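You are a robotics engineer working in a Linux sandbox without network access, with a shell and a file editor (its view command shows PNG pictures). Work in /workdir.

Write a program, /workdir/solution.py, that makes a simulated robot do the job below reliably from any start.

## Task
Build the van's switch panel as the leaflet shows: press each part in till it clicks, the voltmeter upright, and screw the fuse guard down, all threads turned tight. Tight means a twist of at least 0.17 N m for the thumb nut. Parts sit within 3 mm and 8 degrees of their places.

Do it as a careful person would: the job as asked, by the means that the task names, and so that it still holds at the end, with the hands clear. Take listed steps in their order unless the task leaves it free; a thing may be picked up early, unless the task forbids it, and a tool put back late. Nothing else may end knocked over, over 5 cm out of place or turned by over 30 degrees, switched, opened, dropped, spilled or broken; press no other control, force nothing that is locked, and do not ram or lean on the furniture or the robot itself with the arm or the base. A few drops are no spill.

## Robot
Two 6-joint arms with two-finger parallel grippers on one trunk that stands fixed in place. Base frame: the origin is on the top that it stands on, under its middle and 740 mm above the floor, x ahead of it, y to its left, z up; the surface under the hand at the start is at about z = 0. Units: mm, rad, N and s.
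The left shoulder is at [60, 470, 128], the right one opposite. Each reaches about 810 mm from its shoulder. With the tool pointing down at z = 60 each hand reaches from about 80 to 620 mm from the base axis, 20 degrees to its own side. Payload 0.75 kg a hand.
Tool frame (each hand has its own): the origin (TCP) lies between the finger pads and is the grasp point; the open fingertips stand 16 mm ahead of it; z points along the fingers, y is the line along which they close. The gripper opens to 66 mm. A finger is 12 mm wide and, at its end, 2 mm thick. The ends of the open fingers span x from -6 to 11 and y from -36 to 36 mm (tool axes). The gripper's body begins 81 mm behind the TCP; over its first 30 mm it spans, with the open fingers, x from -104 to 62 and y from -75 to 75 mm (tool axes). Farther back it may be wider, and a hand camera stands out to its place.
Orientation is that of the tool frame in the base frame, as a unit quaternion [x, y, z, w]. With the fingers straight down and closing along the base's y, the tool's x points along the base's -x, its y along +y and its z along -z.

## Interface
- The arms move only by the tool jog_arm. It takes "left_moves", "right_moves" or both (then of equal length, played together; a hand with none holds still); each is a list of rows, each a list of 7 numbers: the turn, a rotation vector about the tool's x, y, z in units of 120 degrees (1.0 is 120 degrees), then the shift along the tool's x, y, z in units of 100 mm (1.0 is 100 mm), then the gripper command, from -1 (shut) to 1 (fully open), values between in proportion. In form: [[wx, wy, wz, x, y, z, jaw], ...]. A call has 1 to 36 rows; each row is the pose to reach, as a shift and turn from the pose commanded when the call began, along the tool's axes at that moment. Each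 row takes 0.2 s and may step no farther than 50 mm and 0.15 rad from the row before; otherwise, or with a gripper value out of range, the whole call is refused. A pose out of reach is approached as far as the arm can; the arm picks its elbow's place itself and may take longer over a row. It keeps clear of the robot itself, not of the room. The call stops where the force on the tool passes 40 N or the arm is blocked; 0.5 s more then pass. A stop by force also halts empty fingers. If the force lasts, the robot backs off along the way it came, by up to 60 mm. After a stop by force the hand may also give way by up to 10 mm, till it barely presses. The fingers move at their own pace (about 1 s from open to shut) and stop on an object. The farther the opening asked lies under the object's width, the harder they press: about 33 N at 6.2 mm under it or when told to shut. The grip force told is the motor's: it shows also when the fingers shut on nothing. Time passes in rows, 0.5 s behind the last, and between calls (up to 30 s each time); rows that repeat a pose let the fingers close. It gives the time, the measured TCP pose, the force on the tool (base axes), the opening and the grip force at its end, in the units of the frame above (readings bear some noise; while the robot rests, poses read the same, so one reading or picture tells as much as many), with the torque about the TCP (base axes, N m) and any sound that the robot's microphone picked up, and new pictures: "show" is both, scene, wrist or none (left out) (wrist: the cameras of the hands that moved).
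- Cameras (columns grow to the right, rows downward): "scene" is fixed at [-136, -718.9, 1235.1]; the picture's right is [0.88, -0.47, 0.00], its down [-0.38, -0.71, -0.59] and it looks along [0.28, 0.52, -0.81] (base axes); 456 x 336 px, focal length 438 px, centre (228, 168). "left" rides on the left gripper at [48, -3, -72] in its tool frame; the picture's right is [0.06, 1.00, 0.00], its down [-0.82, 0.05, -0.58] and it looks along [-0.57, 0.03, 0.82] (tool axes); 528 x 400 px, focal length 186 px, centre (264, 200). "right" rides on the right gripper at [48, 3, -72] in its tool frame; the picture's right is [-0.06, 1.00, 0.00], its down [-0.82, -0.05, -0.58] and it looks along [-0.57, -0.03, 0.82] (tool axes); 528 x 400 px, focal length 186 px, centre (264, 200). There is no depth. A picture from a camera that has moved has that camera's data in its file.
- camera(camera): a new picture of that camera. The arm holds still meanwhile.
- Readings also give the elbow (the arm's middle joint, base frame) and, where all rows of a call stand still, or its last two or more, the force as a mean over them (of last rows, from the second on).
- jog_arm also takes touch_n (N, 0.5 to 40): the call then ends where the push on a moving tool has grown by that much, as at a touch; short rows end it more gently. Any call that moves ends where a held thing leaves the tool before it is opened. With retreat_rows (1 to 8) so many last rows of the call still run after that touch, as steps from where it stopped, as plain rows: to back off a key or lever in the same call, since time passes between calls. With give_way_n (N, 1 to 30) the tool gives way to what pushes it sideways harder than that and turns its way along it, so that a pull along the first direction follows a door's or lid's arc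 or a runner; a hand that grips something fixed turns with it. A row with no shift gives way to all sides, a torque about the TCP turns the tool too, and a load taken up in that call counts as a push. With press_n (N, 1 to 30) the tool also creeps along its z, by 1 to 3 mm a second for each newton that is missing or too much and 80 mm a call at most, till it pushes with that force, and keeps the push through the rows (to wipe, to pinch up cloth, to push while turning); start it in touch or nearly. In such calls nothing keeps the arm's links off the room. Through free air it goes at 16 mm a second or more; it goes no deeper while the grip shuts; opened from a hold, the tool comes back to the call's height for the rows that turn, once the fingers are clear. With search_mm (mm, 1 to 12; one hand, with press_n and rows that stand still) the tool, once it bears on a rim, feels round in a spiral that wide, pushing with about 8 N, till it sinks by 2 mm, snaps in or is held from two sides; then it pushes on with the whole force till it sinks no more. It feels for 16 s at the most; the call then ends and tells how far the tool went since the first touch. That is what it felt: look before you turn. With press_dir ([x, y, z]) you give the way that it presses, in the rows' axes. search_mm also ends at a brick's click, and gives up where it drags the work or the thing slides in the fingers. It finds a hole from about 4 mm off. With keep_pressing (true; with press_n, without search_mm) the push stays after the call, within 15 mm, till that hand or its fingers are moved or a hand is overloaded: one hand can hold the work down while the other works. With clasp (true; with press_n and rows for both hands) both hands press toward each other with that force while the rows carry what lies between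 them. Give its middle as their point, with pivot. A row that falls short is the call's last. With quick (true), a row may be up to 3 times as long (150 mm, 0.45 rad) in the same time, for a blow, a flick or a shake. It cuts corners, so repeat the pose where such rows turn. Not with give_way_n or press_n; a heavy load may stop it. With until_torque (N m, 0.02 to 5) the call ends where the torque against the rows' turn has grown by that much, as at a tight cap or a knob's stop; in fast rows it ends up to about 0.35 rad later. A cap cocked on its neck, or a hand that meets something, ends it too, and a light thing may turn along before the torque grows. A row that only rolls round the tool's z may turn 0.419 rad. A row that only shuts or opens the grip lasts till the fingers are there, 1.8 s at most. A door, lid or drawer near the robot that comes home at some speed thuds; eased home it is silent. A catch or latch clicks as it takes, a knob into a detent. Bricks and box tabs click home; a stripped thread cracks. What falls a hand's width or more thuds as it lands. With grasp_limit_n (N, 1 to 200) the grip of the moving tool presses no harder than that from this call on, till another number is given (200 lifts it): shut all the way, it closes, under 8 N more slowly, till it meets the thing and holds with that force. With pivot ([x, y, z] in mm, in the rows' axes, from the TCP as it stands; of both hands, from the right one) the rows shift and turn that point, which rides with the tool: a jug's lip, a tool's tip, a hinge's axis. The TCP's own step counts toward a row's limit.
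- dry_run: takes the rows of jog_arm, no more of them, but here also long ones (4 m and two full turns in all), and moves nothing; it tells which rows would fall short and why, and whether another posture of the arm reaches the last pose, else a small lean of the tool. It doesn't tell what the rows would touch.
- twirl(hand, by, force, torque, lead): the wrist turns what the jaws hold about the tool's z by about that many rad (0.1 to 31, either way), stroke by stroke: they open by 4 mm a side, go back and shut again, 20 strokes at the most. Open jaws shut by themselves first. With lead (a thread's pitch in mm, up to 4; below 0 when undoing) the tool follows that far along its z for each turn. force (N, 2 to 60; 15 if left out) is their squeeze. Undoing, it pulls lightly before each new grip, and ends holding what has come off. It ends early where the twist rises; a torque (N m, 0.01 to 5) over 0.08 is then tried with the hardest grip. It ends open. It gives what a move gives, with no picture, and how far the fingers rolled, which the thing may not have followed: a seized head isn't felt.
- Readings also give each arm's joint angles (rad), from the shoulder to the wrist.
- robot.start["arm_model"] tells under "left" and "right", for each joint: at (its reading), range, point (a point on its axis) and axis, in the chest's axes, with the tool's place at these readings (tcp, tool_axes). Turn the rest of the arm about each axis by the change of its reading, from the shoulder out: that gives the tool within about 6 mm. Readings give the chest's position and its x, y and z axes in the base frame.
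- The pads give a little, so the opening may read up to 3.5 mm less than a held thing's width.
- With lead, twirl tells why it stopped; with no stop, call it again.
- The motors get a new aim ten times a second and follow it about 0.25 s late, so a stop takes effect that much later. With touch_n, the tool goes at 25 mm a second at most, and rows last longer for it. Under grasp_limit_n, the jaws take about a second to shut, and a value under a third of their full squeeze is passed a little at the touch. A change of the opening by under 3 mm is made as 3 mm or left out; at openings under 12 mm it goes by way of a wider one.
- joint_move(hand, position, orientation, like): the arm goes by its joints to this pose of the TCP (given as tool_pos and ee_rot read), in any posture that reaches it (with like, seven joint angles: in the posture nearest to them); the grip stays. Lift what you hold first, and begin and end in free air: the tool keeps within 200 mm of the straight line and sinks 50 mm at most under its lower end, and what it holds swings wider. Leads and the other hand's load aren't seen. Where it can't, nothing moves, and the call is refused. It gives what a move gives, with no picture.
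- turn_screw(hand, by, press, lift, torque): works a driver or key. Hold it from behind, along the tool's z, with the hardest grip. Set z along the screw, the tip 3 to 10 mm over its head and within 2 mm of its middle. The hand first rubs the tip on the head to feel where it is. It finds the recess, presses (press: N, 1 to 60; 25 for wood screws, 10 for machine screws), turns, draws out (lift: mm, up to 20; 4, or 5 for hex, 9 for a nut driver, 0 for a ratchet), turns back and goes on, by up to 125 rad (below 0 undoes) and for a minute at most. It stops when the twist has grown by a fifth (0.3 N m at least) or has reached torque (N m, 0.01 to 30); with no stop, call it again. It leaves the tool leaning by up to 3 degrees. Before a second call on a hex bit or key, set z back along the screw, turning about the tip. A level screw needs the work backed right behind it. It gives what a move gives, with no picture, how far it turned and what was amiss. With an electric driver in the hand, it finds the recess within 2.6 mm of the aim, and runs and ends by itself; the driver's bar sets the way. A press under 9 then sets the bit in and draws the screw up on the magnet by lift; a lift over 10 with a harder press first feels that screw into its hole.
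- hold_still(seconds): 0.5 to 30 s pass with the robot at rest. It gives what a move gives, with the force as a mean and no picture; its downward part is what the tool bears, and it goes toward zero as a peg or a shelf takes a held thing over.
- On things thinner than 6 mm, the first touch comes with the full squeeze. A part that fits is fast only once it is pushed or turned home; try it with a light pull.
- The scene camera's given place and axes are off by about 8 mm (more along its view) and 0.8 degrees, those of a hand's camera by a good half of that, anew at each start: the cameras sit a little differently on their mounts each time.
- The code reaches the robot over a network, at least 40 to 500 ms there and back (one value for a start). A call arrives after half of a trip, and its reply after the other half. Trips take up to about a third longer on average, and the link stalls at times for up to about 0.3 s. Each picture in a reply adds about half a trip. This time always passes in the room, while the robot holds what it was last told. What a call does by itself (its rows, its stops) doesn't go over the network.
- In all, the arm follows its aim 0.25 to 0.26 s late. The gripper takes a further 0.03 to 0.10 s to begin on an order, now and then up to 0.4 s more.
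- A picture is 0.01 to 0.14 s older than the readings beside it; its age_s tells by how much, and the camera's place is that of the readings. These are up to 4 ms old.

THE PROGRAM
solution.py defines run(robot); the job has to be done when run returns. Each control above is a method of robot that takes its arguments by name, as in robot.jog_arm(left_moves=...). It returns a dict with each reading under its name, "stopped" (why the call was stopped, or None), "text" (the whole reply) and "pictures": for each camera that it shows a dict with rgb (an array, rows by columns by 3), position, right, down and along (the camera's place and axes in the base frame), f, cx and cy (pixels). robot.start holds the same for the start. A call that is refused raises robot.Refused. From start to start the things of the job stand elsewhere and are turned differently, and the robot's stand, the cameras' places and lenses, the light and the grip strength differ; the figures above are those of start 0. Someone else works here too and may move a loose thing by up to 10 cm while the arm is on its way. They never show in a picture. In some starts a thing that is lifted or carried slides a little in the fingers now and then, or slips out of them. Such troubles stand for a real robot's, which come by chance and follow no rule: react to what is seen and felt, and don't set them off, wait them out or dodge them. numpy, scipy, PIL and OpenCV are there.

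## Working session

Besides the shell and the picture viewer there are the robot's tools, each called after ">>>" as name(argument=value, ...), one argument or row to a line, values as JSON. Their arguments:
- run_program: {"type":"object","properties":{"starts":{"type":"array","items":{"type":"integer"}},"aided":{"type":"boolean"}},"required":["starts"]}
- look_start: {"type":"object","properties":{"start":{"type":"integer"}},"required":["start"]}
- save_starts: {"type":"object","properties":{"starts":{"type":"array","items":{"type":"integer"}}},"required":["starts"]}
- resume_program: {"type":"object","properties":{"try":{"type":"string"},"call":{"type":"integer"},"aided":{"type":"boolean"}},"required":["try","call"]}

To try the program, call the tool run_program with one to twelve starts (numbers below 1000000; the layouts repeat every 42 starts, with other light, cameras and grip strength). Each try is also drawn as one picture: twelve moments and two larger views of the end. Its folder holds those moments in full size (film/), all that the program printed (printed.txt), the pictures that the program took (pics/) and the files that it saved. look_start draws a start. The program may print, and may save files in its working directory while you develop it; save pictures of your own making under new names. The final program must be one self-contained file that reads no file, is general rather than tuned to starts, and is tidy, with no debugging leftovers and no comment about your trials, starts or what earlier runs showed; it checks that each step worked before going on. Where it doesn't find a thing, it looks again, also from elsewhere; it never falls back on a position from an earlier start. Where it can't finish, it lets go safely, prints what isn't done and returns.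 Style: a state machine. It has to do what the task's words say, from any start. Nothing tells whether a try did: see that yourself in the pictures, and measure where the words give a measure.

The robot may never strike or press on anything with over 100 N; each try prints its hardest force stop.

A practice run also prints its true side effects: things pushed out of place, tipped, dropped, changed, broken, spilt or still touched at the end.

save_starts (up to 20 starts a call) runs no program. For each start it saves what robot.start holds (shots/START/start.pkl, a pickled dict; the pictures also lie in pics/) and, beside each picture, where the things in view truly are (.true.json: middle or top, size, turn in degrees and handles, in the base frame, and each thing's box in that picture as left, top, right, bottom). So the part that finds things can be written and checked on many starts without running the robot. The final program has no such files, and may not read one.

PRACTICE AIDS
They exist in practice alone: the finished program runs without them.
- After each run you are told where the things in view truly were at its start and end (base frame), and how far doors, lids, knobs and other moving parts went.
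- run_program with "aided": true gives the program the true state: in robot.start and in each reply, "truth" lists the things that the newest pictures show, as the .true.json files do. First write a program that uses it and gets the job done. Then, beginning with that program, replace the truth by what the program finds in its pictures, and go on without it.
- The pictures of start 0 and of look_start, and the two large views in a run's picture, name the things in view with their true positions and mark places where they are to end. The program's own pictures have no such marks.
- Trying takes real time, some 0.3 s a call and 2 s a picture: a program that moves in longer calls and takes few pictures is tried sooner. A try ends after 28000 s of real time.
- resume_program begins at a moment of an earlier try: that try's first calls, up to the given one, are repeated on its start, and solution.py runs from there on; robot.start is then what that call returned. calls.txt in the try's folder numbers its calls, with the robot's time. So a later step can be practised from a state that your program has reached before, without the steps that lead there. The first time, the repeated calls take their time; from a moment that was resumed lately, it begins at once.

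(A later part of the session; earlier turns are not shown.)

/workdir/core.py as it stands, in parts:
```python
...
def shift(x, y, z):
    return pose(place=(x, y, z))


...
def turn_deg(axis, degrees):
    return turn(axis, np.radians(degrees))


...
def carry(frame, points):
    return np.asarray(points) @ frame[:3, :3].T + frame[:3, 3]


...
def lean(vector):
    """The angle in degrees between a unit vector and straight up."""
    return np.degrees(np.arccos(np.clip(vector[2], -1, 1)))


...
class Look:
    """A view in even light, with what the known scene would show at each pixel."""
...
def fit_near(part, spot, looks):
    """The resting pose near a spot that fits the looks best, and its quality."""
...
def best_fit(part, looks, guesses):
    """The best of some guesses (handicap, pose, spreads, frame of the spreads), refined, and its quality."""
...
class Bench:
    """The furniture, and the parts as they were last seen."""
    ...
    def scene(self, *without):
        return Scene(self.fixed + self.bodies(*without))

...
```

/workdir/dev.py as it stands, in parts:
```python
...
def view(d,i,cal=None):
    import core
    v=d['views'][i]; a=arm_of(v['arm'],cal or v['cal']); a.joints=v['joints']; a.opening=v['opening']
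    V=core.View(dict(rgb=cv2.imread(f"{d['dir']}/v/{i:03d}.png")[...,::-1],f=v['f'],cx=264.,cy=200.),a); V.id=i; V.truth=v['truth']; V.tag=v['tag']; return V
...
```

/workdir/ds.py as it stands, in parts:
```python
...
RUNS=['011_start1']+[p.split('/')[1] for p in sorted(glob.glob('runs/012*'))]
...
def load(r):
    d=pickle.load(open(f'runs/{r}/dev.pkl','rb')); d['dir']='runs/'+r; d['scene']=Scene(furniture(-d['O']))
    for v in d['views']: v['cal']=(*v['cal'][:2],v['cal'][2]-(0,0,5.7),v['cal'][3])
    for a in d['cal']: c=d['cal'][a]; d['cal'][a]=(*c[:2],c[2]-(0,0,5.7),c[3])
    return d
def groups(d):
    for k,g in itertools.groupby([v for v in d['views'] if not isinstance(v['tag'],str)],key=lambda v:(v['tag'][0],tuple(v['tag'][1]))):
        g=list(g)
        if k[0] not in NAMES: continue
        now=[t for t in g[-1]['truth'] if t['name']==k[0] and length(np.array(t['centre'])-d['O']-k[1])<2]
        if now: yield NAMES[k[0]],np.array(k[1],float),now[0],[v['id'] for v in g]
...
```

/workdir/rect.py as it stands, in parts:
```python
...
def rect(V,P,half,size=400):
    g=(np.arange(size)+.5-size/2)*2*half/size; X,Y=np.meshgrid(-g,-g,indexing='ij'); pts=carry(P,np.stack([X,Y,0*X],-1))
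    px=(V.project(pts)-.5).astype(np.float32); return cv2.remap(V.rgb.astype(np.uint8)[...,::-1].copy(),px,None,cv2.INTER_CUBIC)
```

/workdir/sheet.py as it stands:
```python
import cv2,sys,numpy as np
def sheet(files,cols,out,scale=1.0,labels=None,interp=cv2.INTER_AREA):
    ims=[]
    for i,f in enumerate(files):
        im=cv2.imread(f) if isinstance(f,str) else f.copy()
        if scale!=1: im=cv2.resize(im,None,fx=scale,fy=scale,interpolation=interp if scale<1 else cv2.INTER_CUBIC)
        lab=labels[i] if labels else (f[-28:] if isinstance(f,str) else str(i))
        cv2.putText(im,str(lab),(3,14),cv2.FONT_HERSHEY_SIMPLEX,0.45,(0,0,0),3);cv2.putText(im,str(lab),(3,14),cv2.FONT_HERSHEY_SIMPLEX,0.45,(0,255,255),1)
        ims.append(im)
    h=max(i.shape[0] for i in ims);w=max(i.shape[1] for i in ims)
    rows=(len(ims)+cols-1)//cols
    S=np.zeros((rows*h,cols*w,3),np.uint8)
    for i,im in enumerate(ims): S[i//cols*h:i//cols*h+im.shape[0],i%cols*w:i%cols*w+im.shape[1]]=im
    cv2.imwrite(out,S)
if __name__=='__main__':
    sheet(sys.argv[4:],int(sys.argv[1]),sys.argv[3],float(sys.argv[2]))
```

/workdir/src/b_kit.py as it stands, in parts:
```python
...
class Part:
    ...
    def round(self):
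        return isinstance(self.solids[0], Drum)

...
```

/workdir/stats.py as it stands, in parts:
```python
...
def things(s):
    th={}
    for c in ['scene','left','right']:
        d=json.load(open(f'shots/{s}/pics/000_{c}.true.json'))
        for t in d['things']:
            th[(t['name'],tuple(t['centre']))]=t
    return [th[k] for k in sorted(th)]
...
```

```bash
cd /workdir && cat src/j_job.py; cat dev.py; cat exp/full.py; cat build.py; cat lg.sh
```

```text
# ----------------------------------------------------------------------------------------------
# The job
# ----------------------------------------------------------------------------------------------

HOVER = 6.0
SETBACKS_PER_PART, MOVES_PER_PART, SETBACKS_IN_ALL = 9, 10, 60
DIAL_TOLERANCE = 4.0
TIGHT = 0.25


class Job:
    """The state machine: each state is a method that does one step and gives the next state."""

    def __init__(self, robot):
        self.robot = robot
        self.arms = [Arm(robot, name) for name in ("left", "right")]
        self.bench = None
        self.part = None
        self.grasp = None
        self.seat = None
        self.setbacks, self.moves, self.surveys = Counter(), Counter(), Counter()

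    def run(self, state):
        while state is not None:
            #dev dev.state(self, state)
            try:
                state = state()
            except (Setback, self.robot.Refused) as trouble:
                print(f"{self.part.name if self.part else 'getting ready'}: {trouble}")
                #dev log('SETBACK', trouble)
                self.setbacks[self.part] += 1
                state = self.recover if self.setbacks.total() < SETBACKS_IN_ALL else self.report

    # -- helpers

    def park(self, arm):
        if np.abs(arm.joints - park_posture(arm)).max() > 0.1:
            arm.travel(self.bench.scene(), park_posture(arm))

    def use(self, arm):
        """Makes an arm the working one, with the other out of its way."""
        if arm is not self.arm:
            self.park(self.arm)
        self.arm = arm

    def look(self):
        return Look(self.arm.look(), self.bench.scene(self.part))

    def move_to(self, tool):
        q = self.arm.posture(tool)
        if q is None:
            raise Setback(f"the {self.arm.name} arm does not reach there")
        self.arm.travel(self.bench.scene(), q)

    def hold(self, grasp):
        """Notes how the part is held, or with None that the hand is empty."""
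        self.grasp = grasp
        self.arm.load = np.zeros((0, 4)) if grasp is None else moved(inverse(grasp.tool), self.part.balls)

    def held_place(self):
        return self.arm.tool @ inverse(self.grasp.tool)

    def holding(self):
        return self.grasp is not None and self.arm.opening > 3

    def check_grip(self):
        """Looks at how the part now lies in the hand; gives the look."""
        part, look = self.part, self.look()
        if not self.holding():
            raise Setback("it has left the fingers")
        place, quality = fit_in_hand(part, self.held_place(), look)
        #dev dev.fit('hand', part, place, look, quality, difference(self.held_place(), place), self.arm.opening)
        square = self.grasp.square and abs(self.arm.opening - self.grasp.width) < 2.5
        if quality > GOOD_FIT:
            self.hold(replace(self.grasp, tool=inverse(place) @ look.view.tool, square=square))
        else:
            self.hold(replace(self.grasp, square=False))
        if part.name == "voltmeter":
            part.dial = read_dial(part, self.held_place(), [look])
            #dev log('dial', part.dial)
        return look

    def back_off(self, way):
        """Moves the hand straight by a shift in the bench frame, and sets its aim right."""
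        self.arm.glide(shift(*way) @ self.arm.tool, 6)
        self.arm.reset_aim(self.arm.joints - self.arm.sag(self.arm.joints))

    def let_go(self):
        """Opens the fingers without a jolt and draws them back."""
        arm = self.arm
        arm.relax()
        self.part.place = self.held_place()
        arm.set_jaw(max(arm.opening, self.grasp.width) + self.grasp.room)
        self.hold(None)
        self.back_off(-APPROACH * arm.tool[:3, 2])

    # -- getting ready

    def calibrate(self):
        for arm in self.arms:
            arm.reset_aim(park_posture(arm))
        for arm in self.arms:
            self.arm = arm
            calibrate_on_console(arm)
            arm.follow(arm.swing(arm.joints, park_posture(arm)))
            #dev log(arm.name, len(arm.sightings), np.degrees(arm.offsets), np.degrees(arm.mount_error[:3]), arm.mount_error[3:], arm.base)
        self.bench = Bench(np.mean([arm.base for arm in self.arms], axis=0))
        return self.survey

    def survey(self):
        """Looks over the bench: all of it at first, later until the part in turn is found."""
        bench, part, looks = self.bench, self.part, []
        for arm in sorted(self.arms, key=lambda arm: arm is not self.arm):
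            self.use(arm)
            arm.set_jaw(FULL_OPENING)
            postures = survey_postures(arm, self.surveys[part])
            looks += bench.looks([arm.travel(bench.scene(), q, look=True) for q in postures])
            if part is not None:
                bench.review(looks)
                bench.discover(looks, GOOD_FIT if self.surveys[part] == 0 else FAINT_FIT)
                if part.place is not None:
                    break
        if part is None:
            bench.discover(looks, GOOD_FIT)
        #dev dev.parts(bench)
        self.surveys[part] += 1
        return self.choose

    def choose(self):
        """Takes the next part in the leaflet's order."""
        self.part = part = next((part for part in self.bench.parts if not part.done), None)
        if part is None or self.setbacks[part] >= SETBACKS_PER_PART or self.moves[part] >= MOVES_PER_PART:
            return self.finish
        if part.place is None:
            return self.survey if self.surveys[part] < 5 else self.finish
        return self.locate

    def locate(self):
        """Looks at the part from close by, and at what lies around it."""
        bench, part, spot = self.bench, self.part, self.part.place[:3, 3]
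        for arm in sorted(self.arms, key=lambda arm: -arm.side * spot[1] - 60 * (arm is self.arm)):
            postures = close_postures(arm, bench.scene(part), part)
            if len(postures) > 1:
                break
        self.use(arm)
        arm.set_jaw(FULL_OPENING)
        looks = bench.looks([arm.travel(bench.scene(), q, look=True) for q in postures])
        bench.review(looks, part)
        bench.confirm(part, looks)
        if part.place is None:
            bench.discover(looks, GOOD_FIT)
            raise Setback("it is not where it was seen")
        if part.name == "voltmeter":
            part.dial = read_dial(part, part.place, bench.amid_others(part, looks))
            #dev log('dial', part.dial)
        return self.inspect if part.started and self.setbacks[part] % 3 < 2 else self.pick

    # -- handling a part

    def pick(self):
        part = self.part
        way = Planner(self.arms, self.bench, part).pick(0.7 * self.setbacks[part])
        if way is None:
            raise Setback("there is no way to grip it")
        _, arm, grasp, part.place, part.dial = way
        #dev log('plan', round(way[0], 1), arm.name, 'tilt', round(grasp.tilt), 'lean', round(lean(-(part.place @ grasp.tool)[:3, 2])), grasp.square, grasp.room)
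        self.use(arm)
        arm.set_jaw(grasp.width + grasp.room)
        self.move_to(part.place @ grasp.tool @ shift(0, 0, -APPROACH))
        look = self.look()
        place, quality = fit_at_rest(part, part.place, look)
        #dev dev.fit('pre', part, place, look, quality, place[:3, 3] - part.place[:3, 3])
        if quality < GOOD_FIT:
            raise Setback("it does not lie as it did")
        part.place, tool = place, place @ grasp.tool
        arm.glide(tool @ shift(0, 0, -APPROACH + 6))
        arm.settle(tool @ shift(0, 0, -APPROACH + 6))
        arm.glide(tool, 6)
        if arm.miss(tool) < 3:
            arm.settle(tool, 1.0, 1)
        #dev log('at grasp', round(arm.miss(tool), 1), (arm.tool - tool)[:3, 3], arm.force)
        if arm.miss(tool) > 3:
            raise Setback("the fingers met something on their way")
        arm.set_jaw(0)
        #dev log('closed', arm.opening, grasp.width, (arm.tool - tool)[:3, 3])
        if not 0.66 * grasp.width < arm.opening < grasp.width + 3:
            arm.set_jaw(grasp.width + grasp.room)
            raise Setback("the fingers did not close on it")
        self.hold(grasp)
        part.place = None
        self.moves[part] += 1
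        arm.glide(shift(0, 0, LIFT) @ tool, 6)
        return self.decide

    def decide(self):
        """With the part in the hand: to its seat, or down again for a better grasp."""
        part, arm = self.part, self.arm
        self.check_grip()
        planner = Planner(self.arms, self.bench, part, held=True)
        to_seat = None
        if (part.name != "voltmeter" or part.dial is not None) and self.setbacks[part] % 3 < 2:
            to_seat = planner.seat_way(arm, self.grasp, part.dial)
        way = to_seat if to_seat and to_seat[0] < 5 else easiest(filter(None, [to_seat, planner.rest_way(arm, self.grasp)]))
        #dev log('decide', way and round(way[0], 1), way and way[1][:3, 3], way and lean(-(way[1] @ self.grasp.tool)[:3, 2]))
        if way is None:
            raise Setback("there is no place for it")
        self.seat = way[1]
        return self.insert if way is to_seat else self.put_down

    def put_down(self):
        arm, tool = self.arm, self.seat @ self.grasp.tool
        self.move_to(shift(0, 0, 20) @ tool)
        self.check_grip()
        tool = shift(0, 0, 0.3 - self.part.hover(tool @ inverse(self.grasp.tool)) + self.part.hover(self.seat)) @ tool
        arm.settle(shift(0, 0, 20) @ self.seat @ self.grasp.tool, 2, 0)
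        arm.glide(tool, 4)
        #dev log('put', (arm.tool - tool)[:3, 3], arm.force)
        self.let_go()
        self.part.place = settled(self.part, self.part.toppled(self.part.place))
        return self.choose

    def insert(self):
        """Holds the part over its seat, looks at both, and feels it in."""
        part, arm, seat = self.part, self.arm, self.seat
        self.move_to(shift(0, 0, part.entry + HOVER + 8) @ seat @ self.grasp.tool)
        arm.glide(shift(0, 0, part.entry + HOVER) @ seat @ self.grasp.tool, 4)
        before = self.grasp
        look = self.check_grip()
        if not self.grasp.square or length(difference(before.tool, self.grasp.tool)[:3]) > 0.1:
            raise Setback("it has shifted in the fingers")
        if part.name == "voltmeter" and part.dial is not None:
            seat = part.seat @ turn_deg(2, -part.dial)
        error = console_error(look.including(part.bodies(self.held_place())), seat[:3, 3])
        #dev log('console', error)
        seat = shift(*error) @ seat
        tool = shift(0, 0, part.entry + 2) @ seat @ self.grasp.tool
        arm.glide(tool, 4)
        arm.settle(tool)
        #dev log('start', (self.held_place() - seat)[:3, 3])
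        arm.sounds = []
        arm.feel_in(4, 10)
        #dev dev.reply(arm, (self.held_place() - seat)[:3, 3])
        self.check_grip()
        place = shift(*-error) @ self.held_place()
        #dev log('in', difference(seat, self.held_place()), lean(place[:3, 2]))
        if part.kind == "nut":
            return self.screw
        if not part.stands_in_seat(place):
            raise Setback("it did not find its way in")
        self.let_go()
        return self.inspect

    def inspect(self):
        """Looks at a part that stands in its seat."""
        part, look = self.part, self.look()
        part.place, quality = fit_at_seat(part, part.seat, [look], np.arange(0, part.entry - 1, 4))
        #dev dev.fit('seat', part, part.place, look, quality, difference(part.seat, part.place))
        if quality < GOOD_FIT or not part.started:
            raise Setback("it does not stand in its seat")
        if part.name == "voltmeter":
            part.dial = read_dial(part, part.place, [look])
            #dev log('dial', part.dial)
        if part.kind == "guard":
            part.done, part.place = True, part.seat
            return self.choose
        return self.press

    def press(self):
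        """Pushes the part home with the closed fingertips, ever harder until it clicks."""
        part, scene = self.part, self.bench.scene(self.part)
        tools = [part.seat @ turn_deg(2, angle) @ grasp_at(shift(0, 0, part.half[2]), 0, 0).tool
                 for angle in alike_turns(part, part.seat)]
        way = easiest((effort(arm, scene, tool, 0, 0) + length(difference(arm.tool, tool)[:3]) / 4 + (arm is not self.arm), arm, tool)
                      for arm in self.arms for tool in tools)
        if way is None:
            raise Setback("no hand reaches it to press it")
        _, arm, home = way
        self.use(arm)
        height = (part.place - part.seat)[2, 3] + 3
        arm.open_to(0)
        self.move_to(shift(0, 0, height + 14) @ home)
        arm.set_jaw(0)
        arm.glide(shift(0, 0, height) @ home, 5)
        arm.settle(shift(0, 0, height) @ home)
        force = 0.0
        while force < 52 and arm.force[2] < 35 and height > -2:
            arm.push(shift(0, 0, max(height - 3, 0)) @ home, arm.tips, force)
            before, height = height, (arm.tool - home)[2, 3]
            #dev log('push', force, (arm.tool - home)[:3, 3], arm.force, arm.sounds)
            if arm.sounds and height < 1.5 and before - height < 0.5:
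                break
            force += 5 if before - height < 1.5 else 1
        arm.relax()
        self.back_off((0, 0, APPROACH))
        if abs(height) > 1.5:
            raise Setback("it did not go home")
        arm.set_jaw(FULL_OPENING)
        look = self.look()
        place, quality = fit_at_seat(part, part.seat, [look], [0])
        #dev dev.fit('home', part, place, look, quality, difference(part.seat, place))
        #dev if part.name == 'voltmeter': log('dial', read_dial(part, place, [look]))
        part.done, part.place = True, part.seat
        return self.choose

    def screw(self):
        arm, part = self.arm, self.part
        for _ in range(4):
            arm.twirl(31, force=15, torque=TIGHT, lead=1.0)
            #dev dev.reply(arm, (self.held_place() - part.seat)[:3, 3]); log(arm.reply['text'][:600])
            #dev self.look()
            if "tight" in arm.reply["text"] or "twist" in str(arm.reply["stopped"]):
                break
        self.let_go()
        part.done, part.place = True, part.seat
        return self.choose

    # -- trouble and the end

    def recover(self):
        """Gets the hand clear, with the part if it still holds it."""
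        arm = self.arm
        if self.bench is None:
            return self.calibrate if self.setbacks[None] < 3 else self.report
        if not self.holding():
            self.hold(None)
        arm.relax()
        if arm.lowest(arm.joints) < FACE + 30:
            self.back_off((0, 0, LIFT) if self.holding() else -APPROACH * arm.tool[:3, 2])
        if self.holding() and self.setbacks[self.part] < SETBACKS_PER_PART + 2:
            return self.decide
        return self.choose

    def finish(self):
        for arm in self.arms:
            self.park(arm)
        return self.report

    def report(self):
        left = [part.name for part in (self.bench.parts if self.bench else kit()) if not part.done]
        print("Not done: " + ", ".join(left) if left else "The panel is built.")


def run(robot):
    job = Job(robot)
    job.run(job.calibrate)
"""development hooks: logging of views, truth"""
import pickle,numpy as np,cv2,os,time,glob
np.set_printoptions(linewidth=200,suppress=True,precision=2)
VIEWS=[]; STATE={'truth':{},'tag':'','n':0}
class Rec:
    def __init__(s,r): s.r=r; s.start=r.start; s.Refused=r.Refused; s.note(r.start); STATE['start']={k:v for k,v in r.start.items()}; os.makedirs('v',exist_ok=True)
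    def note(s,rep):
        if rep.get('truth'): STATE['truth']=rep['truth']
    def __getattr__(s,n):
        f=getattr(s.r,n)
        def g(**k):
            rep=f(**k); s.note(rep); STATE['n']+=1; STATE['t']=rep.get('t',STATE.get('t')); return rep
        return g
def hook(G):
    V=G['View']; init=V.__init__
    def new(self,picture,arm):
        init(self,picture,arm); self.id=len(VIEWS)
        cv2.imwrite(f'v/{self.id:03d}.png',np.asarray(picture['rgb'])[...,::-1],[cv2.IMWRITE_PNG_COMPRESSION,1])
        VIEWS.append(dict(id=self.id,arm=arm.name,joints=self.joints,opening=self.opening,f=self.focal,tool=self.tool,camera=self.camera,tag=STATE['tag'],truth=STATE['truth'],call=STATE['n'],cal=(arm.offsets.copy(),arm.mount_error.copy(),arm.base.copy(),arm.given_mount)))
    V.__init__=new
def tag(t): STATE['tag']=t
def save(**k): pickle.dump(dict(views=VIEWS,**k),open('dev.pkl','wb'))
def load(run):
    run=sorted(glob.glob(f"/workdir/runs/{run}*"))[0]; d=pickle.load(open(run+'/dev.pkl','rb')); d['dir']=run; return d
def arm_of(name,cal):
    import core
    class R: start=pickle.load(open('/workdir/shots/0/start.pkl','rb'))
    a=core.Arm(R,name); a.offsets,a.mount_error,a.base,a.given_mount=cal; return a
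def view(d,i,cal=None):
    import core
    v=d['views'][i]; a=arm_of(v['arm'],cal or v['cal']); a.joints=v['joints']; a.opening=v['opening']
    V=core.View(dict(rgb=cv2.imread(f"{d['dir']}/v/{i:03d}.png")[...,::-1],f=v['f'],cx=264.,cy=200.),a); V.id=i; V.truth=v['truth']; V.tag=v['tag']; return V
def log(*a): print(*a,file=open('log.txt','a'))

def mark(name,arms,bench,**extra):
    st=dict(arms={a.name:{k:v for k,v in vars(a).items() if k not in('robot','linkage','reply','sightings')} for a in arms},parts=[{k:v for k,v in vars(p).items() if k in('place','done','dial','seat')} for p in bench.parts],foot=bench.foot,start=STATE['start'],extra=extra,truth=STATE['truth'])
    pickle.dump(st,open(f'mark_{name}.pkl','wb')); log('MARK',name,'call',STATE['n'])
def restore(G,robot,path):
    st=pickle.load(open(glob.glob('/workdir/runs/'+path)[0],'rb')); STATE['start']=st['start']; STATE['truth']=st['truth']
    class R: start=st['start']
    arms=[]
    for n,v in st['arms'].items():
        a=G['Arm'](R,n); vars(a).update(v); a.robot=robot; a.take_readings(robot.start); arms.append(a)
    b=G['Bench'](st['foot']); b.foot=st['foot']
    for p,v in zip(b.parts,st['parts']): vars(p).update(v)
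    return arms,b,st['extra']

# ---- job-level hooks
import io,sys
G={}
_hook=hook
def hook(g): G.update(g); G['_g']=g; _hook(g)
class _P(pickle.Pickler):
    def persistent_id(s,o):
        if isinstance(o,Rec): return 'robot'
        if isinstance(o,type) and G['_g'].get(o.__name__) is o and o.__module__ not in('collections','builtins') and not o.__module__.startswith('scipy'): return 'class '+o.__name__
    def reducer_override(s,o):
        c=type(o)
        if G['_g'].get(c.__name__) is c and c.__module__!='collections' and not c.__module__.startswith('scipy'):
            v=dict(vars(o))
            if c.__name__=='Arm': v.pop('reply',None); v['sightings']=[]
            if c.__name__=='Part': v={k:x for k,x in v.items() if k not in('hull','undersides','balls')}
            return _new,(c,),v
        return NotImplemented
def _new(c): return object.__new__(c)
def state(job,st):
    n=st.__name__; STATE['tag']=(job.part.name if job.part else '')+' '+n
    log(f"== {n} [{job.part.name if job.part else ''}] call {STATE['n']} t {STATE.get('t')} cpu {time.process_time():.0f} view {len(VIEWS)}")
    os.makedirs('m',exist_ok=True)
    if not os.path.exists(f"m/{STATE['n']}.pkl"):
        with open(f"m/{STATE['n']}.pkl",'wb') as f: _P(f).dump(dict(job=job,state=n,truth=STATE['truth']))
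    if STATE.get('stop') and STATE['stop'](job,n): raise SystemExit
def unpickle(path,robot,g):
    class U(pickle.Unpickler):
        def persistent_load(s,p): return robot if p=='robot' else g[p[6:]]
    return U(open(glob.glob(path)[0],'rb')).load()
def resume(robot,run,call):
    g=G['_g']; d=unpickle(f'/workdir/runs/{run}*/m/{call}.pkl',robot,g); job=d['job']; STATE['n']=call; STATE['truth']=d['truth']
    for a in job.arms: a.take_readings(robot.start)
    fresh=g['Bench'](np.mean([a.base for a in job.arms],axis=0)); job.bench.fixed=fresh.fixed
    for p,f in zip(job.bench.parts,fresh.parts):
        for k,v in vars(f).items():
            if k not in('place','dial','done','decoys') or k not in vars(p): setattr(p,k,v)
    return job,getattr(job,d['state'])
NAMES={'rocker':'rocker module','fuse':'blade fuse','nut':'thumb nut','knob':'dimmer knob','guard':'fuse guard','voltmeter':'voltmeter','charger':'charging module','outlet':'outlet module'}
def truth(part,place):
    T=STATE['truth']
    if not T: return ''
    for t in T:
        if t['name'] in('switch console','switch kit board'): STATE['O']=np.array([340,t['centre'][1],0])
    if 'O' not in STATE: return ''
    T=[t for t in T if t['name']==NAMES.get(part.kind,NAMES.get(part.name))]
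    if not T: return ''
    t=min(T,key=lambda t:np.linalg.norm(t['centre']-STATE['O']-place[:3,3])); return f"truth {t['centre']-STATE['O']} yaw {t['yaw']} tilt {t['tilt']}"
def draw(part,P,look,size=150):
    from crop import crop
    import copy
    g=G['_g'] if G else vars(__import__('core')); carry=g['carry']
    V=copy.copy(look.view); V.rgb=look.rgb.clip(0,255); im,f=crop(V,P[:3,3],1.3*np.linalg.norm(part.half[1:] if part.round else part.half),size*(2 if part.kind=='guard' else 1)); im=(255*(im/255.)**.7).astype(np.uint8)
    eye=(g['inverse'](P)@V.camera)[:3,3]; pts=np.vstack([s.edges(eye,1.5 if part.kind!='guard' else 3)[0] for s in part.solids]); pts=pts[(1-g['first_hit'](part.solids,eye,pts-eye)[1])*np.linalg.norm(eye)<.5]
    for p in f(V.project(carry(P,pts))): cv2.circle(im,tuple(np.round(p*16).astype(int).clip(-1e6,1e6).astype(int)),7,(0,255,0) if 'red' in part.name or 'orange' in part.name else (0,0,255),-1,cv2.LINE_AA,4)
    return im
def fit(kind,part,place,looks,quality,*more):
    looks=looks if isinstance(looks,list) else [looks]; os.makedirs('f',exist_ok=True)
    for L in looks:
        try: cv2.imwrite(f'f/{L.view.id:03d}_{kind}_{quality:.2f}.png',draw(part,place,L))
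        except Exception as e: pass
    log(kind,f'v{looks[0].view.id if looks else None} q {quality:.2f}',place[:3,3].round(1),*more,truth(part,place))
def parts(bench): log('lost:',[p.name for p in bench.lost()])
def reply(arm,*more):
    r=arm.reply; log('reply',r['stopped'],{k:v for k,v in r.items() if not k.startswith(('left_','right_','chest','stopped')) and k not in('text','t','truth','pictures')},arm.force,arm.opening,*more)
def run(robot):
    robot=dev.Rec(robot); job=Job(robot)
    try: job.run(job.calibrate)
    finally: dev.save()
import glob,sys,re
raw=''.join(open(f).read() for f in sorted(glob.glob('/workdir/src/*.py'))).rstrip()+'\n'
clean=re.sub(r'(?m)^ *#dev .*\n','',raw); devsrc=re.sub(r'(?m)^( *)#dev ',r'\1',raw)
open('/workdir/core.py','w').write(clean)
if len(sys.argv)>1 and sys.argv[1]=='final': open('/workdir/solution.py','w').write(clean)
elif len(sys.argv)>1:
    open('/workdir/solution.py','w').write(devsrc+'\n\nimport sys\nsys.path.insert(0,"/workdir")\nimport dev\nlog=dev.log\ndev.hook(globals())\n'+open('/workdir/exp/'+sys.argv[1]+'.py').read())
#!/bin/bash
# lg.sh run from to : compact log
sed -n "${2:-1},${3:-9999}p" $(ls -d runs/$1* | head -1)/log.txt | sed -E "s/stopped in row [0-9]+ \((left|right) hand\): //; s/; the commanded pose is now the measured one/ CM/; s/\"(left|right) joints allow a turn about the tool's z of\": \[[^]]*\],? ?//; s/the (left|right) tool went since the first touch/went/; s/ cpu [0-9]+ view [0-9]+//; s/([0-9]\.[0-9]{2})[0-9]+/\1/g; s/  */ /g; s/\[ /[/g; s/ \]/]/g" | grep -v "^== \(choose\|decide\|inspect\|recover\)" | cut -c1-${4:-200}
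```

```bash
cd /workdir && ./lg.sh 021 400 560 170
```

```text
hand v167 q 0.60 [-44.5 108.3 101.9] [0. -0. 0. -0.05 0.08 -0.11] 18.0 truth [-46. 109. 100.] yaw 93.0 tilt 7
decide 0.0 [-46. 108. 56.4] 1.41
== insert [orange fuse] call 649 t 1574.6
hand v168 q 0.54 [-46.5 107.3 69.4] [-0. 0. 0. -0.1 -0.07 0.06] 18.0 truth [-48. 108. 67.] yaw 91.0 tilt 2
console [0.13 -0.19 0.17]
start [-0.43 -0.35 8.79]
reply None {'went': [-0.6, 1.2, -3.4]} [7.5 -7.2 6.4] 17.9 [0.06 -1. 3.29]
hand v169 q 0.60 [-46.1 107.1 61.1] [-0.09 0.01 -0.04 0.2 0.22 1.24] 17.9 truth [-47. 108. 60.] yaw 88.0 tilt 7
in [-0.13 0.05 -0.02 -0.75 0.2 4.51] 7.92
seat v170 q 0.31 [-46.2 106.8 62.1] [-0.01 -0.03 0. -1.21 0.25 5.73] truth [-46. 107. 60.] yaw 89.0 tilt 6
SETBACK it does not stand in its seat
== locate [orange fuse] call 662 t 1606.1
close v171 q 0.45 [-46.6 106.4 60.8] [-0.4 -0.41 -1.28] 2 truth [-46. 107. 60.] yaw 89.0 tilt 6
seat v174 q 0.27 [-46. 107.8 56.7] [0.01 0. 0. -0.22 0.04 0.27] truth [-46. 107. 60.] yaw 89.0 tilt 6
SETBACK it does not stand in its seat
== locate [orange fuse] call 668 t 1625.6
close v175 q 0.40 [-46.9 106.4 61.2] [-0.89 -1.4 4.53] 4 truth [-46. 107. 60.] yaw 89.0 tilt 6
== pick [orange fuse] call 672 t 1642.1
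plan 0.8 left tilt 0 lean 4 True 10.0
pre v178 q 0.41 [-46.9 106.4 61.3] [0.06 0.02 0.08] truth [-46. 107. 60.] yaw 89.0 tilt 6
at grasp 1.7 [-0.14 0.29 -1.64] [0.3 0.3 -0.3]
closed 17.9 18.9 [-0.65 0.07 -1.73]
hand v179 q 0.58 [-46.5 107.6 90.1] [-0.08 0. -0. -0.02 -1.11 1.51] 17.9 truth [-47. 108. 89.] yaw 89.0 tilt 6
decide None None None
SETBACK there is no place for it
hand v180 q 0.70 [-46.4 107.5 119.5] [0.01 0. -0. -0.04 0.09 -0.07] 17.9 truth [-47. 108. 119.] yaw 89.0 tilt 6
decide 0.0 [-46. 108. 56.4] 4.32
== insert [orange fuse] call 689 t 1663.8
hand v181 q 0.49 [-44.5 107.7 69.7] [-0.08 0. -0. -0.08 -1.1 0.82] 17.9 truth [-46. 109. 69.] yaw 90.0 tilt 1
console [0.11 -0.15 -0.05]
start [-0.23 -0.1 9.14]
reply None {'went': [-0.7, 1.0, -2.6]} [2.4 3.9 3.8] 17.9 [0.09 -0.26 3.35]
hand v182 q 0.70 [-45.7 107.6 60.5] [-0.01 0. -0. -0.01 -0.09 0.81] 17.9 truth [-46. 109. 59.] yaw 92.0 tilt 4
in [-0.02 0. 0.02 -0.26 -0.17 4.16] 1.38
seat v183 q 0.56 [-45.8 107.8 60.9] [-0.02 -0.01 0. -0.21 -0.24 4.45] truth [-46. 109. 59.] yaw 92.0 tilt 3
== press [orange fuse] call 700 t 1692.7
push 0.0 [2.35 -1.23 8.5] [0.1 0.3 1.] []
push 5.0 [1.16 0.38 6.14] [0.1 -0.6 0.5] []
push 6.0 [0.99 0.9 3.44] [0.2 0.8 4.6] []
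push 7.0 [1.86 -0.1 3.44] [1.1 0.3 6.9] []
push 12.0 [1.91 -0.64 3.55] [-0.3 1.3 16.5] []
push 17.0 [2.08 0.9 -0.02] [2.3 -1.8 16.7] ['snap']
push 18.0 [2.11 0.68 -0.13] [1.6 -0.3 17.1] ['snap']
home v184 q 0.49 [-45.7 107.9 57.] [-0.01 -0. 0. -0.11 -0.29 0.56] truth [-46. 109. 56.] yaw 92.0 tilt 0
== locate [red fuse] call 719 t 1716.0
close v185 q 0.83 [54.8 397.4 12.] [0.17 -0.12 -0.78] 89 truth [56. 398. 12.] yaw 118.0 tilt 90
== pick [red fuse] call 723 t 1735.1
plan 3.0 left tilt 45 lean 44 True 10.0
pre v188 q 0.70 [55.1 397.3 12.] [0.23 -0.09 0.07] truth [56. 398. 12.] yaw 118.0 tilt 90
at grasp 1.5 [0.95 -0.59 0.97] [-2.1 0.7 0.3]
closed 17.9 18.9 [0.97 -0.73 0.77]
hand v189 q 0.59 [55.5 396.8 41.7] [-0. 0. -0. 0.05 0.37 -0.84] 17.9 truth [56. 397. 41.] yaw 118.0 tilt 90
decide 1.5 [-46. 69. 56.4] 45.06
== insert [red fuse] call 735 t 1753.0
hand v190 q 0.51 [-45.4 69.6 68.9] [-0. -0. 0. -0.14 0.2 0.12] 17.9 truth [-45. 70. 68.] yaw 89.0 tilt 1
console [-0.25 -0.36 -0.05]
start [-0.09 -0.51 10.26]
reply it sank and bears again, or is held from two sides CM {'went': [-11.7, -1.3, -5.8]} [-0.2 0.5 0.5] 17.9 [-11.07 -3.05 0.17]
hand v191 q 0.18 [-53.9 65.6 54.9] [0.01 -0. 0. 0.01 3.39 -1.67] 17.9 truth [-51. 67. 61.] yaw 93.0 tilt 48
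in [0.03 -0.01 0.03 3.05 -11.07 0.17] 1.57
SETBACK it did not find its way in
hand v192 q -0.27 [-56.7 62. 103.6] [0.22 -0. 0.01 -0.12 -0.91 3.47] 17.9 truth [-50. 63. 105.] yaw 93.0 tilt 49
decide 7.0 [-112. 120. 11.35] 44.83
== put_down [red fuse] call 749 t 1784.0
hand v193 q 0.38 [-117.2 120.7 26.5] [0.71 0.01 -0.02 0.3 4.79 4.68] 17.9 truth [-117. 120. 25.] yaw -91.0 tilt 43
put [0.12 0.67 1.91] [-2.6 0.5 3.7]
== locate [red fuse] call 757 t 1805.6
close v194 q 0.83 [-119.7 121.3 12.3] [-3.83 -0.76 0.91] 88 truth [-120. 121. 12.] yaw -90.0 tilt 90
== pick [red fuse] call 762 t 1826.4
plan 2.6 left tilt 30 lean 58 True 10.0
pre v197 q 0.71 [-120.2 120.9 12.2] [-0.49 -0.41 -0.11] truth [-120. 121. 12.] yaw -90.0 tilt 90
at grasp 1.4 [-0.19 -1.31 0.29] [0.4 0.8 3.9]
closed 17.9 18.9 [-0.22 -2.01 0.12]
hand v198 q 0.48 [-119.3 122.6 37.1] [0.08 0. 0.01 -0.06 -0.43 -2.05] 17.9 truth [-121. 122. 36.] yaw -89.0 tilt 89
decide 0.9 [-46. 69. 56.4] 34.45
== insert [red fuse] call 775 t 1847.8
hand v199 q 0.17 [-46.5 70.7 70.5] [0.02 -0. -0. 0.06 0.33 0.3] 17.9 truth [-46. 71. 70.] yaw 90.0 tilt 3
SETBACK it has shifted in the fingers
hand v200 q 0.26 [-44.7 70.6 98.2] [-0.08 0. -0.01 -0.06 -0.95 -0.87] 17.9 truth [-45. 72. 99.] yaw 90.0 tilt 3
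decide 7.5 [-112. 0. 11.35] 55.54
== put_down [red fuse] call 783 t 1866.2
hand v201 q 0.61 [-112.4 -0.8 30.2] [-0. -0. 0. 0.11 0.08 -0.22] 17.9 truth [-113. 0. 30.] yaw -120.0 tilt 87
put [0.43 -0.39 0.66] [0.7 -0.9 0.9]
== locate [red fuse] call 791 t 1888.3
close v202 q 0.72 [-111.7 -0.6 12.1] [-0.39 0.33 0.71] 90 truth [-112. 0. 12.] yaw -121.0 tilt 90
== pick [red fuse] call 796 t 1914.8
plan 2.9 left tilt 37 lean 53 True 10.0
pre v205 q 0.75 [-112.1 -0.7 12.1] [-0.34 -0.1 0.06] truth [-112. -1. 12.] yaw -121.0 tilt 90
at grasp 0.9 [0.57 0.38 0.26] [0.3 1.3 1.8]
closed 17.9 18.9 [0.86 -0.06 0.27]
hand v206 q 0.58 [-111.1 -1.4 40.3] [0.05 0. 0. -0.06 -0.59 -1.17] 17.9 truth [-112. 0. 40.] yaw -119.0 tilt 90
decide 7.2 [-112. 0. 11.35] 49.78
== put_down [red fuse] call 809 t 1941.4
hand v207 q 0.54 [-111.4 -1. 32.5] [-0. -0. -0. -0.04 0.08 -0.05] 17.9 truth [-113. 0. 32.] yaw -119.0 tilt 87
put [0.32 -0.13 0.35] [-1. -0.6 1.1]
== locate [red fuse] call 816 t 1954.3
close v208 q 0.74 [-112.9 0.3 12.2] [-1.3 0.58 0.83] 89 truth [-113. 1. 12.] yaw -120.0 tilt 90
== pick [red fuse] call 821 t 1980.9
plan 2.9 left tilt 45 lean 44 True 10.0
pre v211 q 0.77 [-112.9 0.1 12.2] [-0.03 -0.17 0.01] truth [-113. 0. 12.] yaw -120.0 tilt 90
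at grasp 0.7 [0.48 -0.38 -0.19] [-0.4 -0.4 0.7]
closed 17.9 18.9 [0.7 -0.09 -0.37]
hand v212 q 0.75 [-114.5 -1.3 40.4] [0. -0. 0. -0.02 0.08 0.52] 17.9 truth [-115. -1. 40.] yaw -120.0 tilt 90
decide 7.0 [-112. 120. 11.35] 45.03
== put_down [red fuse] call 833 t 2000.6
hand v213 q 0.59 [-111.9 118.8 31.8] [-0. 0. 0. -0.03 -0.15 0.05] 17.9 truth [-112. 119. 32.] yaw -90.0 tilt 91
put [-0.22 -0.03 0.31] [-0.1 -0.3 3.]
== locate [red fuse] call 840 t 2016.0
close v214 q 0.81 [-111.5 121.7 12.3] [-0.04 0.09 0.98] 88 truth [-112. 122. 12.] yaw -90.0 tilt 90
== pick [red fuse] call 845 t 2038.5
plan 2.5 left tilt 30 lean 58 True 10.0
pre v217 q 0.66 [-112.4 121.3 12.2] [-0.92 -0.4 -0.13] truth [-112. 122. 12.] yaw -90.0 tilt 90
at grasp 2.9 [1.18 -2.24 0.77] [-0.1 1.5 0.9]
closed 17.9 18.9 [1.18 -2.61 0.51]
hand v218 q 0.47 [-110.7 119.7 42.7] [0.09 -0.01 -0.01 -0.03 -0.55 -2.02] 17.9 truth [-113. 120. 42.] yaw -90.0 tilt 90
decide 7.5 [-112. 0. 11.35] 55.03
== put_down [red fuse] call 857 t 2059.5
hand v219 q 0.64 [-112.4 0.6 31.8] [-0. 0. 0. -0. 0.11 0.01] 17.9 truth [-114. 1. 31.] yaw -120.0 tilt 87
put [-0.46 1.83 0.5] [-0.5 2.4 4.4]
== locate [red fuse] call 864 t 2074.2
close v220 q 0.75 [-114. 2.6 12.4] [-1.62 0.79 1.07] 89 truth [-114. 4. 12.] yaw -120.0 tilt 90
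== pick [red fuse] call 869 t 2099.4
plan 2.7 left tilt 37 lean 51 True 10.0
pre v223 q 0.70 [-114.9 2.8 12.4] [-0.89 0.18 0.] truth [-114. 3. 12.] yaw -120.0 tilt 90
at grasp 1.8 [0.28 -1.33 1.14] [-0.1 2. 1.2]
closed 17.9 18.9 [-0.01 -1.68 1.02]
hand v224 q 0.60 [-115.6 0.7 41.] [0.01 -0. 0. 0.01 -1.07 0.39] 17.9 truth [-115. 1. 40.] yaw -119.0 tilt 90
decide 7.3 [-112. 0. 11.35] 51.88
== put_down [red fuse] call 882 t 2125.9
hand v225 q 0.57 [-112.1 0.1 31.6] [0.01 0. -0. 0.16 0.04 0.17] 17.9 truth [-111. 0. 31.] yaw -119.0 tilt 90
put [0.9 0.86 0.68] [-0.7 0.5 2.9]
== locate [red fuse] call 889 t 2138.9
```

View /workdir/start0/pics/000_scene.png

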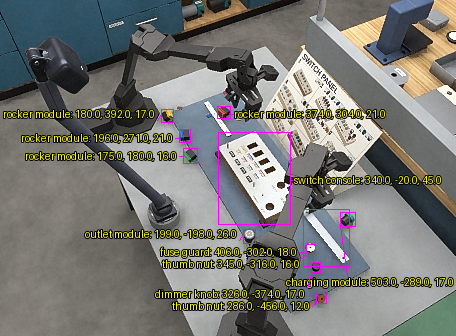

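```bash
cd /workdir && cat ds.py rect.py fs.py crop.py; ls *.py; grep -n "voltmeter" runs/021*/log.txt | head -20; grep -n "dial" runs/021*/log.txt
```

```text
import dev,pickle,glob,numpy as np,cv2,itertools
from core import *
RUNS=['011_start1']+[p.split('/')[1] for p in sorted(glob.glob('runs/012*'))]
NAMES={'rocker module':'rocker','blade fuse':'fuse','voltmeter':'voltmeter','charging module':'charger','outlet module':'outlet','dimmer knob':'knob','thumb nut':'left nut','fuse guard':'guard'}
def load(r):
    d=pickle.load(open(f'runs/{r}/dev.pkl','rb')); d['dir']='runs/'+r; d['scene']=Scene(furniture(-d['O']))
    for v in d['views']: v['cal']=(*v['cal'][:2],v['cal'][2]-(0,0,5.7),v['cal'][3])
    for a in d['cal']: c=d['cal'][a]; d['cal'][a]=(*c[:2],c[2]-(0,0,5.7),c[3])
    return d
def groups(d):
    for k,g in itertools.groupby([v for v in d['views'] if not isinstance(v['tag'],str)],key=lambda v:(v['tag'][0],tuple(v['tag'][1]))):
        g=list(g)
        if k[0] not in NAMES: continue
        now=[t for t in g[-1]['truth'] if t['name']==k[0] and length(np.array(t['centre'])-d['O']-k[1])<2]
        if now: yield NAMES[k[0]],np.array(k[1],float),now[0],[v['id'] for v in g]
def draw(part,P,look,half=None,size=120):
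    from crop import crop
    import copy
    V=copy.copy(look.view); V.rgb=look.rgb.clip(0,255); im,f=crop(V,P[:3,3],half or 1.15*length(part.half[1:] if part.round else part.half),size); im=(255*(im/255.)**.7).astype(np.uint8)
    eye=(inverse(P)@V.camera)[:3,3]; pts=np.vstack([s.edges(eye,1.5)[0] for s in part.solids]); pts=pts[(1-first_hit(part.solids,eye,pts-eye)[1])*length(eye)<.5]
    for p in f(V.project(carry(P,pts))): cv2.circle(im,tuple(np.round(p*16).astype(int)),7,(0,255,0) if 'red' in part.name or 'orange' in part.name else (0,0,255),-1,cv2.LINE_AA,4)
    return im
import dev,cv2,numpy as np
from core import *
def rect(V,P,half,size=400):
    g=(np.arange(size)+.5-size/2)*2*half/size; X,Y=np.meshgrid(-g,-g,indexing='ij'); pts=carry(P,np.stack([X,Y,0*X],-1))
    px=(V.project(pts)-.5).astype(np.float32); return cv2.remap(V.rgb.astype(np.uint8)[...,::-1].copy(),px,None,cv2.INTER_CUBIC)
import cv2,glob,sys,os
from sheet import sheet
r=sorted(glob.glob('runs/'+sys.argv[1]+'*'))[0]; f=sorted(glob.glob(r+'/f/*.png'))
if len(sys.argv)>2: ids=eval(sys.argv[2]); f=[x for x in f if int(os.path.basename(x)[:3]) in ids]
sheet([cv2.resize(cv2.imread(x),(150,150),interpolation=cv2.INTER_AREA) for x in f],10,'view/a.png',1,[os.path.basename(x)[:-4] for x in f])
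import dev,core,cv2,numpy as np
from sheet import sheet
def crop(V,c,half=30,size=260):
    px=V.project(np.array(c,float)); dist=core.carry(core.inverse(V.camera),np.array(c,float))[2]; h=half*V.focal/dist
    s=size/(2*h); M=np.array([[s,0,size/2-s*(px[0]-.5)-.5],[0,s,size/2-s*(px[1]-.5)-.5]])
    return cv2.warpAffine(V.rgb.astype(np.uint8)[...,::-1].copy(),M,(size,size),flags=cv2.INTER_CUBIC),lambda p:(p-px)*s+size/2-.5
if __name__=='__main__':
    d=dev.load('010'); ims=[];lab=[]
    for i in list(range(40,67)):
        V=dev.view(d,i,d['cal'][d['views'][i]['arm']]); ims.append(crop(V,V.tag[1],30,200)[0]); lab.append(i)
    sheet(ims,6,'view/a.png',1,lab)
    ims=[];lab=[]
    for i in list(range(67,85))+list(range(34,40)):
        V=dev.view(d,i,d['cal'][d['views'][i]['arm']]); ims.append(crop(V,V.tag[1],22 if i>60 else 35,200)[0]); lab.append(i)
    sheet(ims,6,'view/b.png',1,lab)
build.py
cal1.py
cal2.py
cal3.py
con.py
core.py
crop.py
dev.py
ds.py
fing.py
fs.py
geo1.py
geo2.py
kin.py
lag.py
meas.py
plot.py
rect.py
sheet.py
solution.py
stats.py
t1.py
t10.py
t11.py
t12.py
t13.py
t14.py
t2.py
t20.py
t21.py
t22.py
t3.py
t4.py
t5.py
t6.py
t7.py
t8.py
t9.py
vs.py
xlib.py
11:found voltmeter 0.58 [ -73.72 -282.79   26.9 ] 3
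174:== locate [voltmeter] call 292 t 770.7 cpu 57 view 90
177:== pick [voltmeter] call 296 t 790.5 cpu 59 view 93
182:== decide [voltmeter] call 307 t 809.0 cpu 59 view 94
186:== insert [voltmeter] call 308 t 809.0 cpu 59 view 95
195:== inspect [voltmeter] call 322 t 835.8 cpu 60 view 97
198:== press [voltmeter] call 323 t 835.8 cpu 60 view 98
209:== choose [voltmeter] call 343 t 860.0 cpu 60 view 99
176:dial -110.6059860128849
184:dial 40.88575545785301
188:dial 45.764638875605186
193:dial 45.07830125703438
197:dial -1.9258280485578467
208:dial -1.0345848800250366
```

```bash
cd /workdir && cat t13.py | head -40; cat stats.py; python3 -c "
from stats import *
for s in (0,2,3):
    for t in things(s):
        if 'volt' in t['name']: print(s,t)
"
```

```text
from ds import *
import time,sys,core
from sheet import sheet
out=[]
for r in RUNS[int(sys.argv[1]):int(sys.argv[2])]:
    d=load(r); t0=time.time(); B=Bench(-d['O']); vs=[v for v in d['views'] if v['tag']=='survey']
    looks=B.looks([dev.view(d,v['id']) for v in vs])
    log=[]; c0=Bench.candidates
    def cand(p,l): f=c0(p,l); log.extend(f); return f
    B.candidates=cand; B.discover(looks)
    T={(t['name'],tuple(t['centre'])):t for v in vs for t in v['truth'] if t['name'] in NAMES}
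    s=f'{r} {time.time()-t0:.0f}s '; used=set()
    for p in B.parts:
        if p.place is None: s+=f'\n   LOST {p.name}'; continue
        k=min((k for k in T if NAMES[k[0]].split()[-1] in p.name),key=lambda k:length(k[1]-d['O']-p.place[:3,3]),default=None)
        e=p.place[:3,3]-(k[1]-d['O']) if k else np.ones(3)*999; q=[f[0] for f in log if f[2] is p.place] or [0]; riv=[f[0] for f in log if f[1] is p and length((f[2]-p.place)[:3,3])>25 and p.kind!='nut']
        if length(e)>5 or abs(lean(p.place[:3,2])-T[k]['tilt'])>12 or k in used: s+=f"\n   OFF {p.name} {e} {lean(p.place[:3,2]):.0f} {T[k]['tilt'] if k else None} q{q[0]:.2f}\n"
        else: s+=f" {p.name[:2]}{q[0]:.2f}"+(f"({max(riv):.2f})" if riv else '')
        if p.kind=='guard': s+=f"[{e} {wrap(np.degrees(heading(p.place[:3,0]))-T[k]['yaw'],180):.1f} {fit_guard(p,p.place,looks)[1]:.2f}]"
        used.add(k)
    print(s,flush=True)
import json,collections
import numpy as np
def things(s):
    th={}
    for c in ['scene','left','right']:
        d=json.load(open(f'shots/{s}/pics/000_{c}.true.json'))
        for t in d['things']:
            th[(t['name'],tuple(t['centre']))]=t
    return [th[k] for k in sorted(th)]
if __name__=='__main__':
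    by=collections.defaultdict(list)
    for s in list(range(45))+[84]:
        for t in things(s): by[t['name']].append((s,t))
    for n,l in by.items():
        if n in('switch console','switch kit board'): 
            print(n,collections.Counter((tuple(t['centre']),t['yaw'],tuple(t['size'])) for s,t in l));continue
        l=[(s,t) for s,t in l if s<42]
        c=np.array([t['centre'] for s,t in l])
        print(n,len(l),set(tuple(t['size']) for s,t in l),c.min(0),c.max(0))
        print('   ',collections.Counter((t['tilt'],t['centre'][2]) for s,t in l).most_common())
    for s in (0,42,84):
        print([(t['name'][:5],t['centre'],t['yaw']) for t in things(s)])
    print([(s,t['centre'],t['yaw'],t['tilt']) for s,t in by['fuse guard']])
0 {'name': 'voltmeter', 'centre': [216.0, -268.0, 26.0], 'size': [36.0, 36.0, 34.0], 'yaw': -161.0, 'tilt': 0, 'foot_top_z': [9.0, 43.0], 'box': [243, 0, 277, 18]}
2 {'name': 'voltmeter', 'centre': [267.0, -303.0, 26.0], 'size': [36.0, 36.0, 34.0], 'yaw': -16.0, 'tilt': 0, 'foot_top_z': [9.0, 43.0], 'box': [154, 69, 190, 103]}
3 {'name': 'voltmeter', 'centre': [163.0, -171.0, 16.0], 'size': [36.0, 36.0, 34.0], 'yaw': -85.0, 'tilt': 81, 'foot_top_z': [-11.0, 44.0]}
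```

```bash
cd /workdir && cat > t30.py <<'E'
# collect voltmeter looks with truth -> dial.pkl
from ds import *
from rect import rect
from sheet import sheet
out=[]
for r in RUNS:
    d=load(r); B=Bench(-d['O']); part=[p for p in B.parts if p.name=='voltmeter'][0]
    for name,c,t,ids in groups(d):
        if name!='voltmeter': continue
        looks=B.looks([dev.view(d,i) for i in ids]); P,q=fit_near(part,c,looks)
        print(r,t['yaw'],t['tilt'],round(q,2),round(lean(P[:3,2])))
        for L in looks: L.view.arm=None; L.view.truth=None
        out.append((r,P,looks,t['yaw'],t['tilt']))
d=dev.load('021'); B=Bench((-340,70,0)); part=[p for p in B.parts if p.name=='voltmeter'][0]
for i in range(90,99):
    V=dev.view(d,i); t=[t for t in V.truth if t['name']=='voltmeter'][0]; O=np.array([340,[t for t in V.truth if t['name'] in('switch console','switch kit board')][0]['centre'][1],0]) if i==90 else O
    L=Look(V,B.scene()); P=shift(*(t['centre']-O)); P,q=best_fit(part,[L],[(0,P,(.05,.05,.01,1,1,1),P)]); print(i,t['yaw'],t['tilt'],round(q,2),P[:3,3]-(t['centre']-O)); L.view.arm=None; L.view.truth=None
    out.append((f'021_{i}',P,[L],t['yaw'],t['tilt']))
pickle.dump(out,open('dial.pkl','wb'))
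ims=[];lab=[]
for r,P,looks,yaw,tilt in out:
    if tilt<20:
        for L in looks[:2]:
            Q=shift(*carry(P,(0,0,16.7)))@turn_deg(2,yaw+90); ims.append(rect(L.view,Q,19,150)); lab.append(r[-7:])
sheet(ims,9,'view/a.png',1,lab)
E
python3 build.py full; OMP_NUM_THREADS=1 python3 t30.py
```

```text
011_start1 -28.0 0 0.6 0
012_start10 -173.0 0 0.57 0
012_start11 -94.0 81 0.47 81
012_start12 -147.0 0 0.58 0
012_start2 -16.0 0 0.58 1
012_start3 -85.0 81 0.47 81
012_start5 -77.0 81 0.42 81
012_start7 7.0 0 0.61 0
012_start9 -114.0 0 0.61 1
90 -16.0 0 0.56 [0.21 0.26 0.36]
91 -16.0 0 0.67 [ 0.15 -0.72 -1.16]
92 -16.0 0 0.55 [-0.56 -0.19  0.71]
93 -16.0 0 0.56 [ 0.21 -0.55  0.56]
94 -16.0 1 0.55 [-0.32 -0.18  1.27]
95 -78.0 4 0.28 [-0.42 -0.03  2.18]
96 -82.0 3 0.38 [0.31 0.23 0.62]
97 -82.0 0 0.37 [0.23 0.13 0.56]
98 -82.0 0 0.41 [-0.19  0.06  0.61]
```

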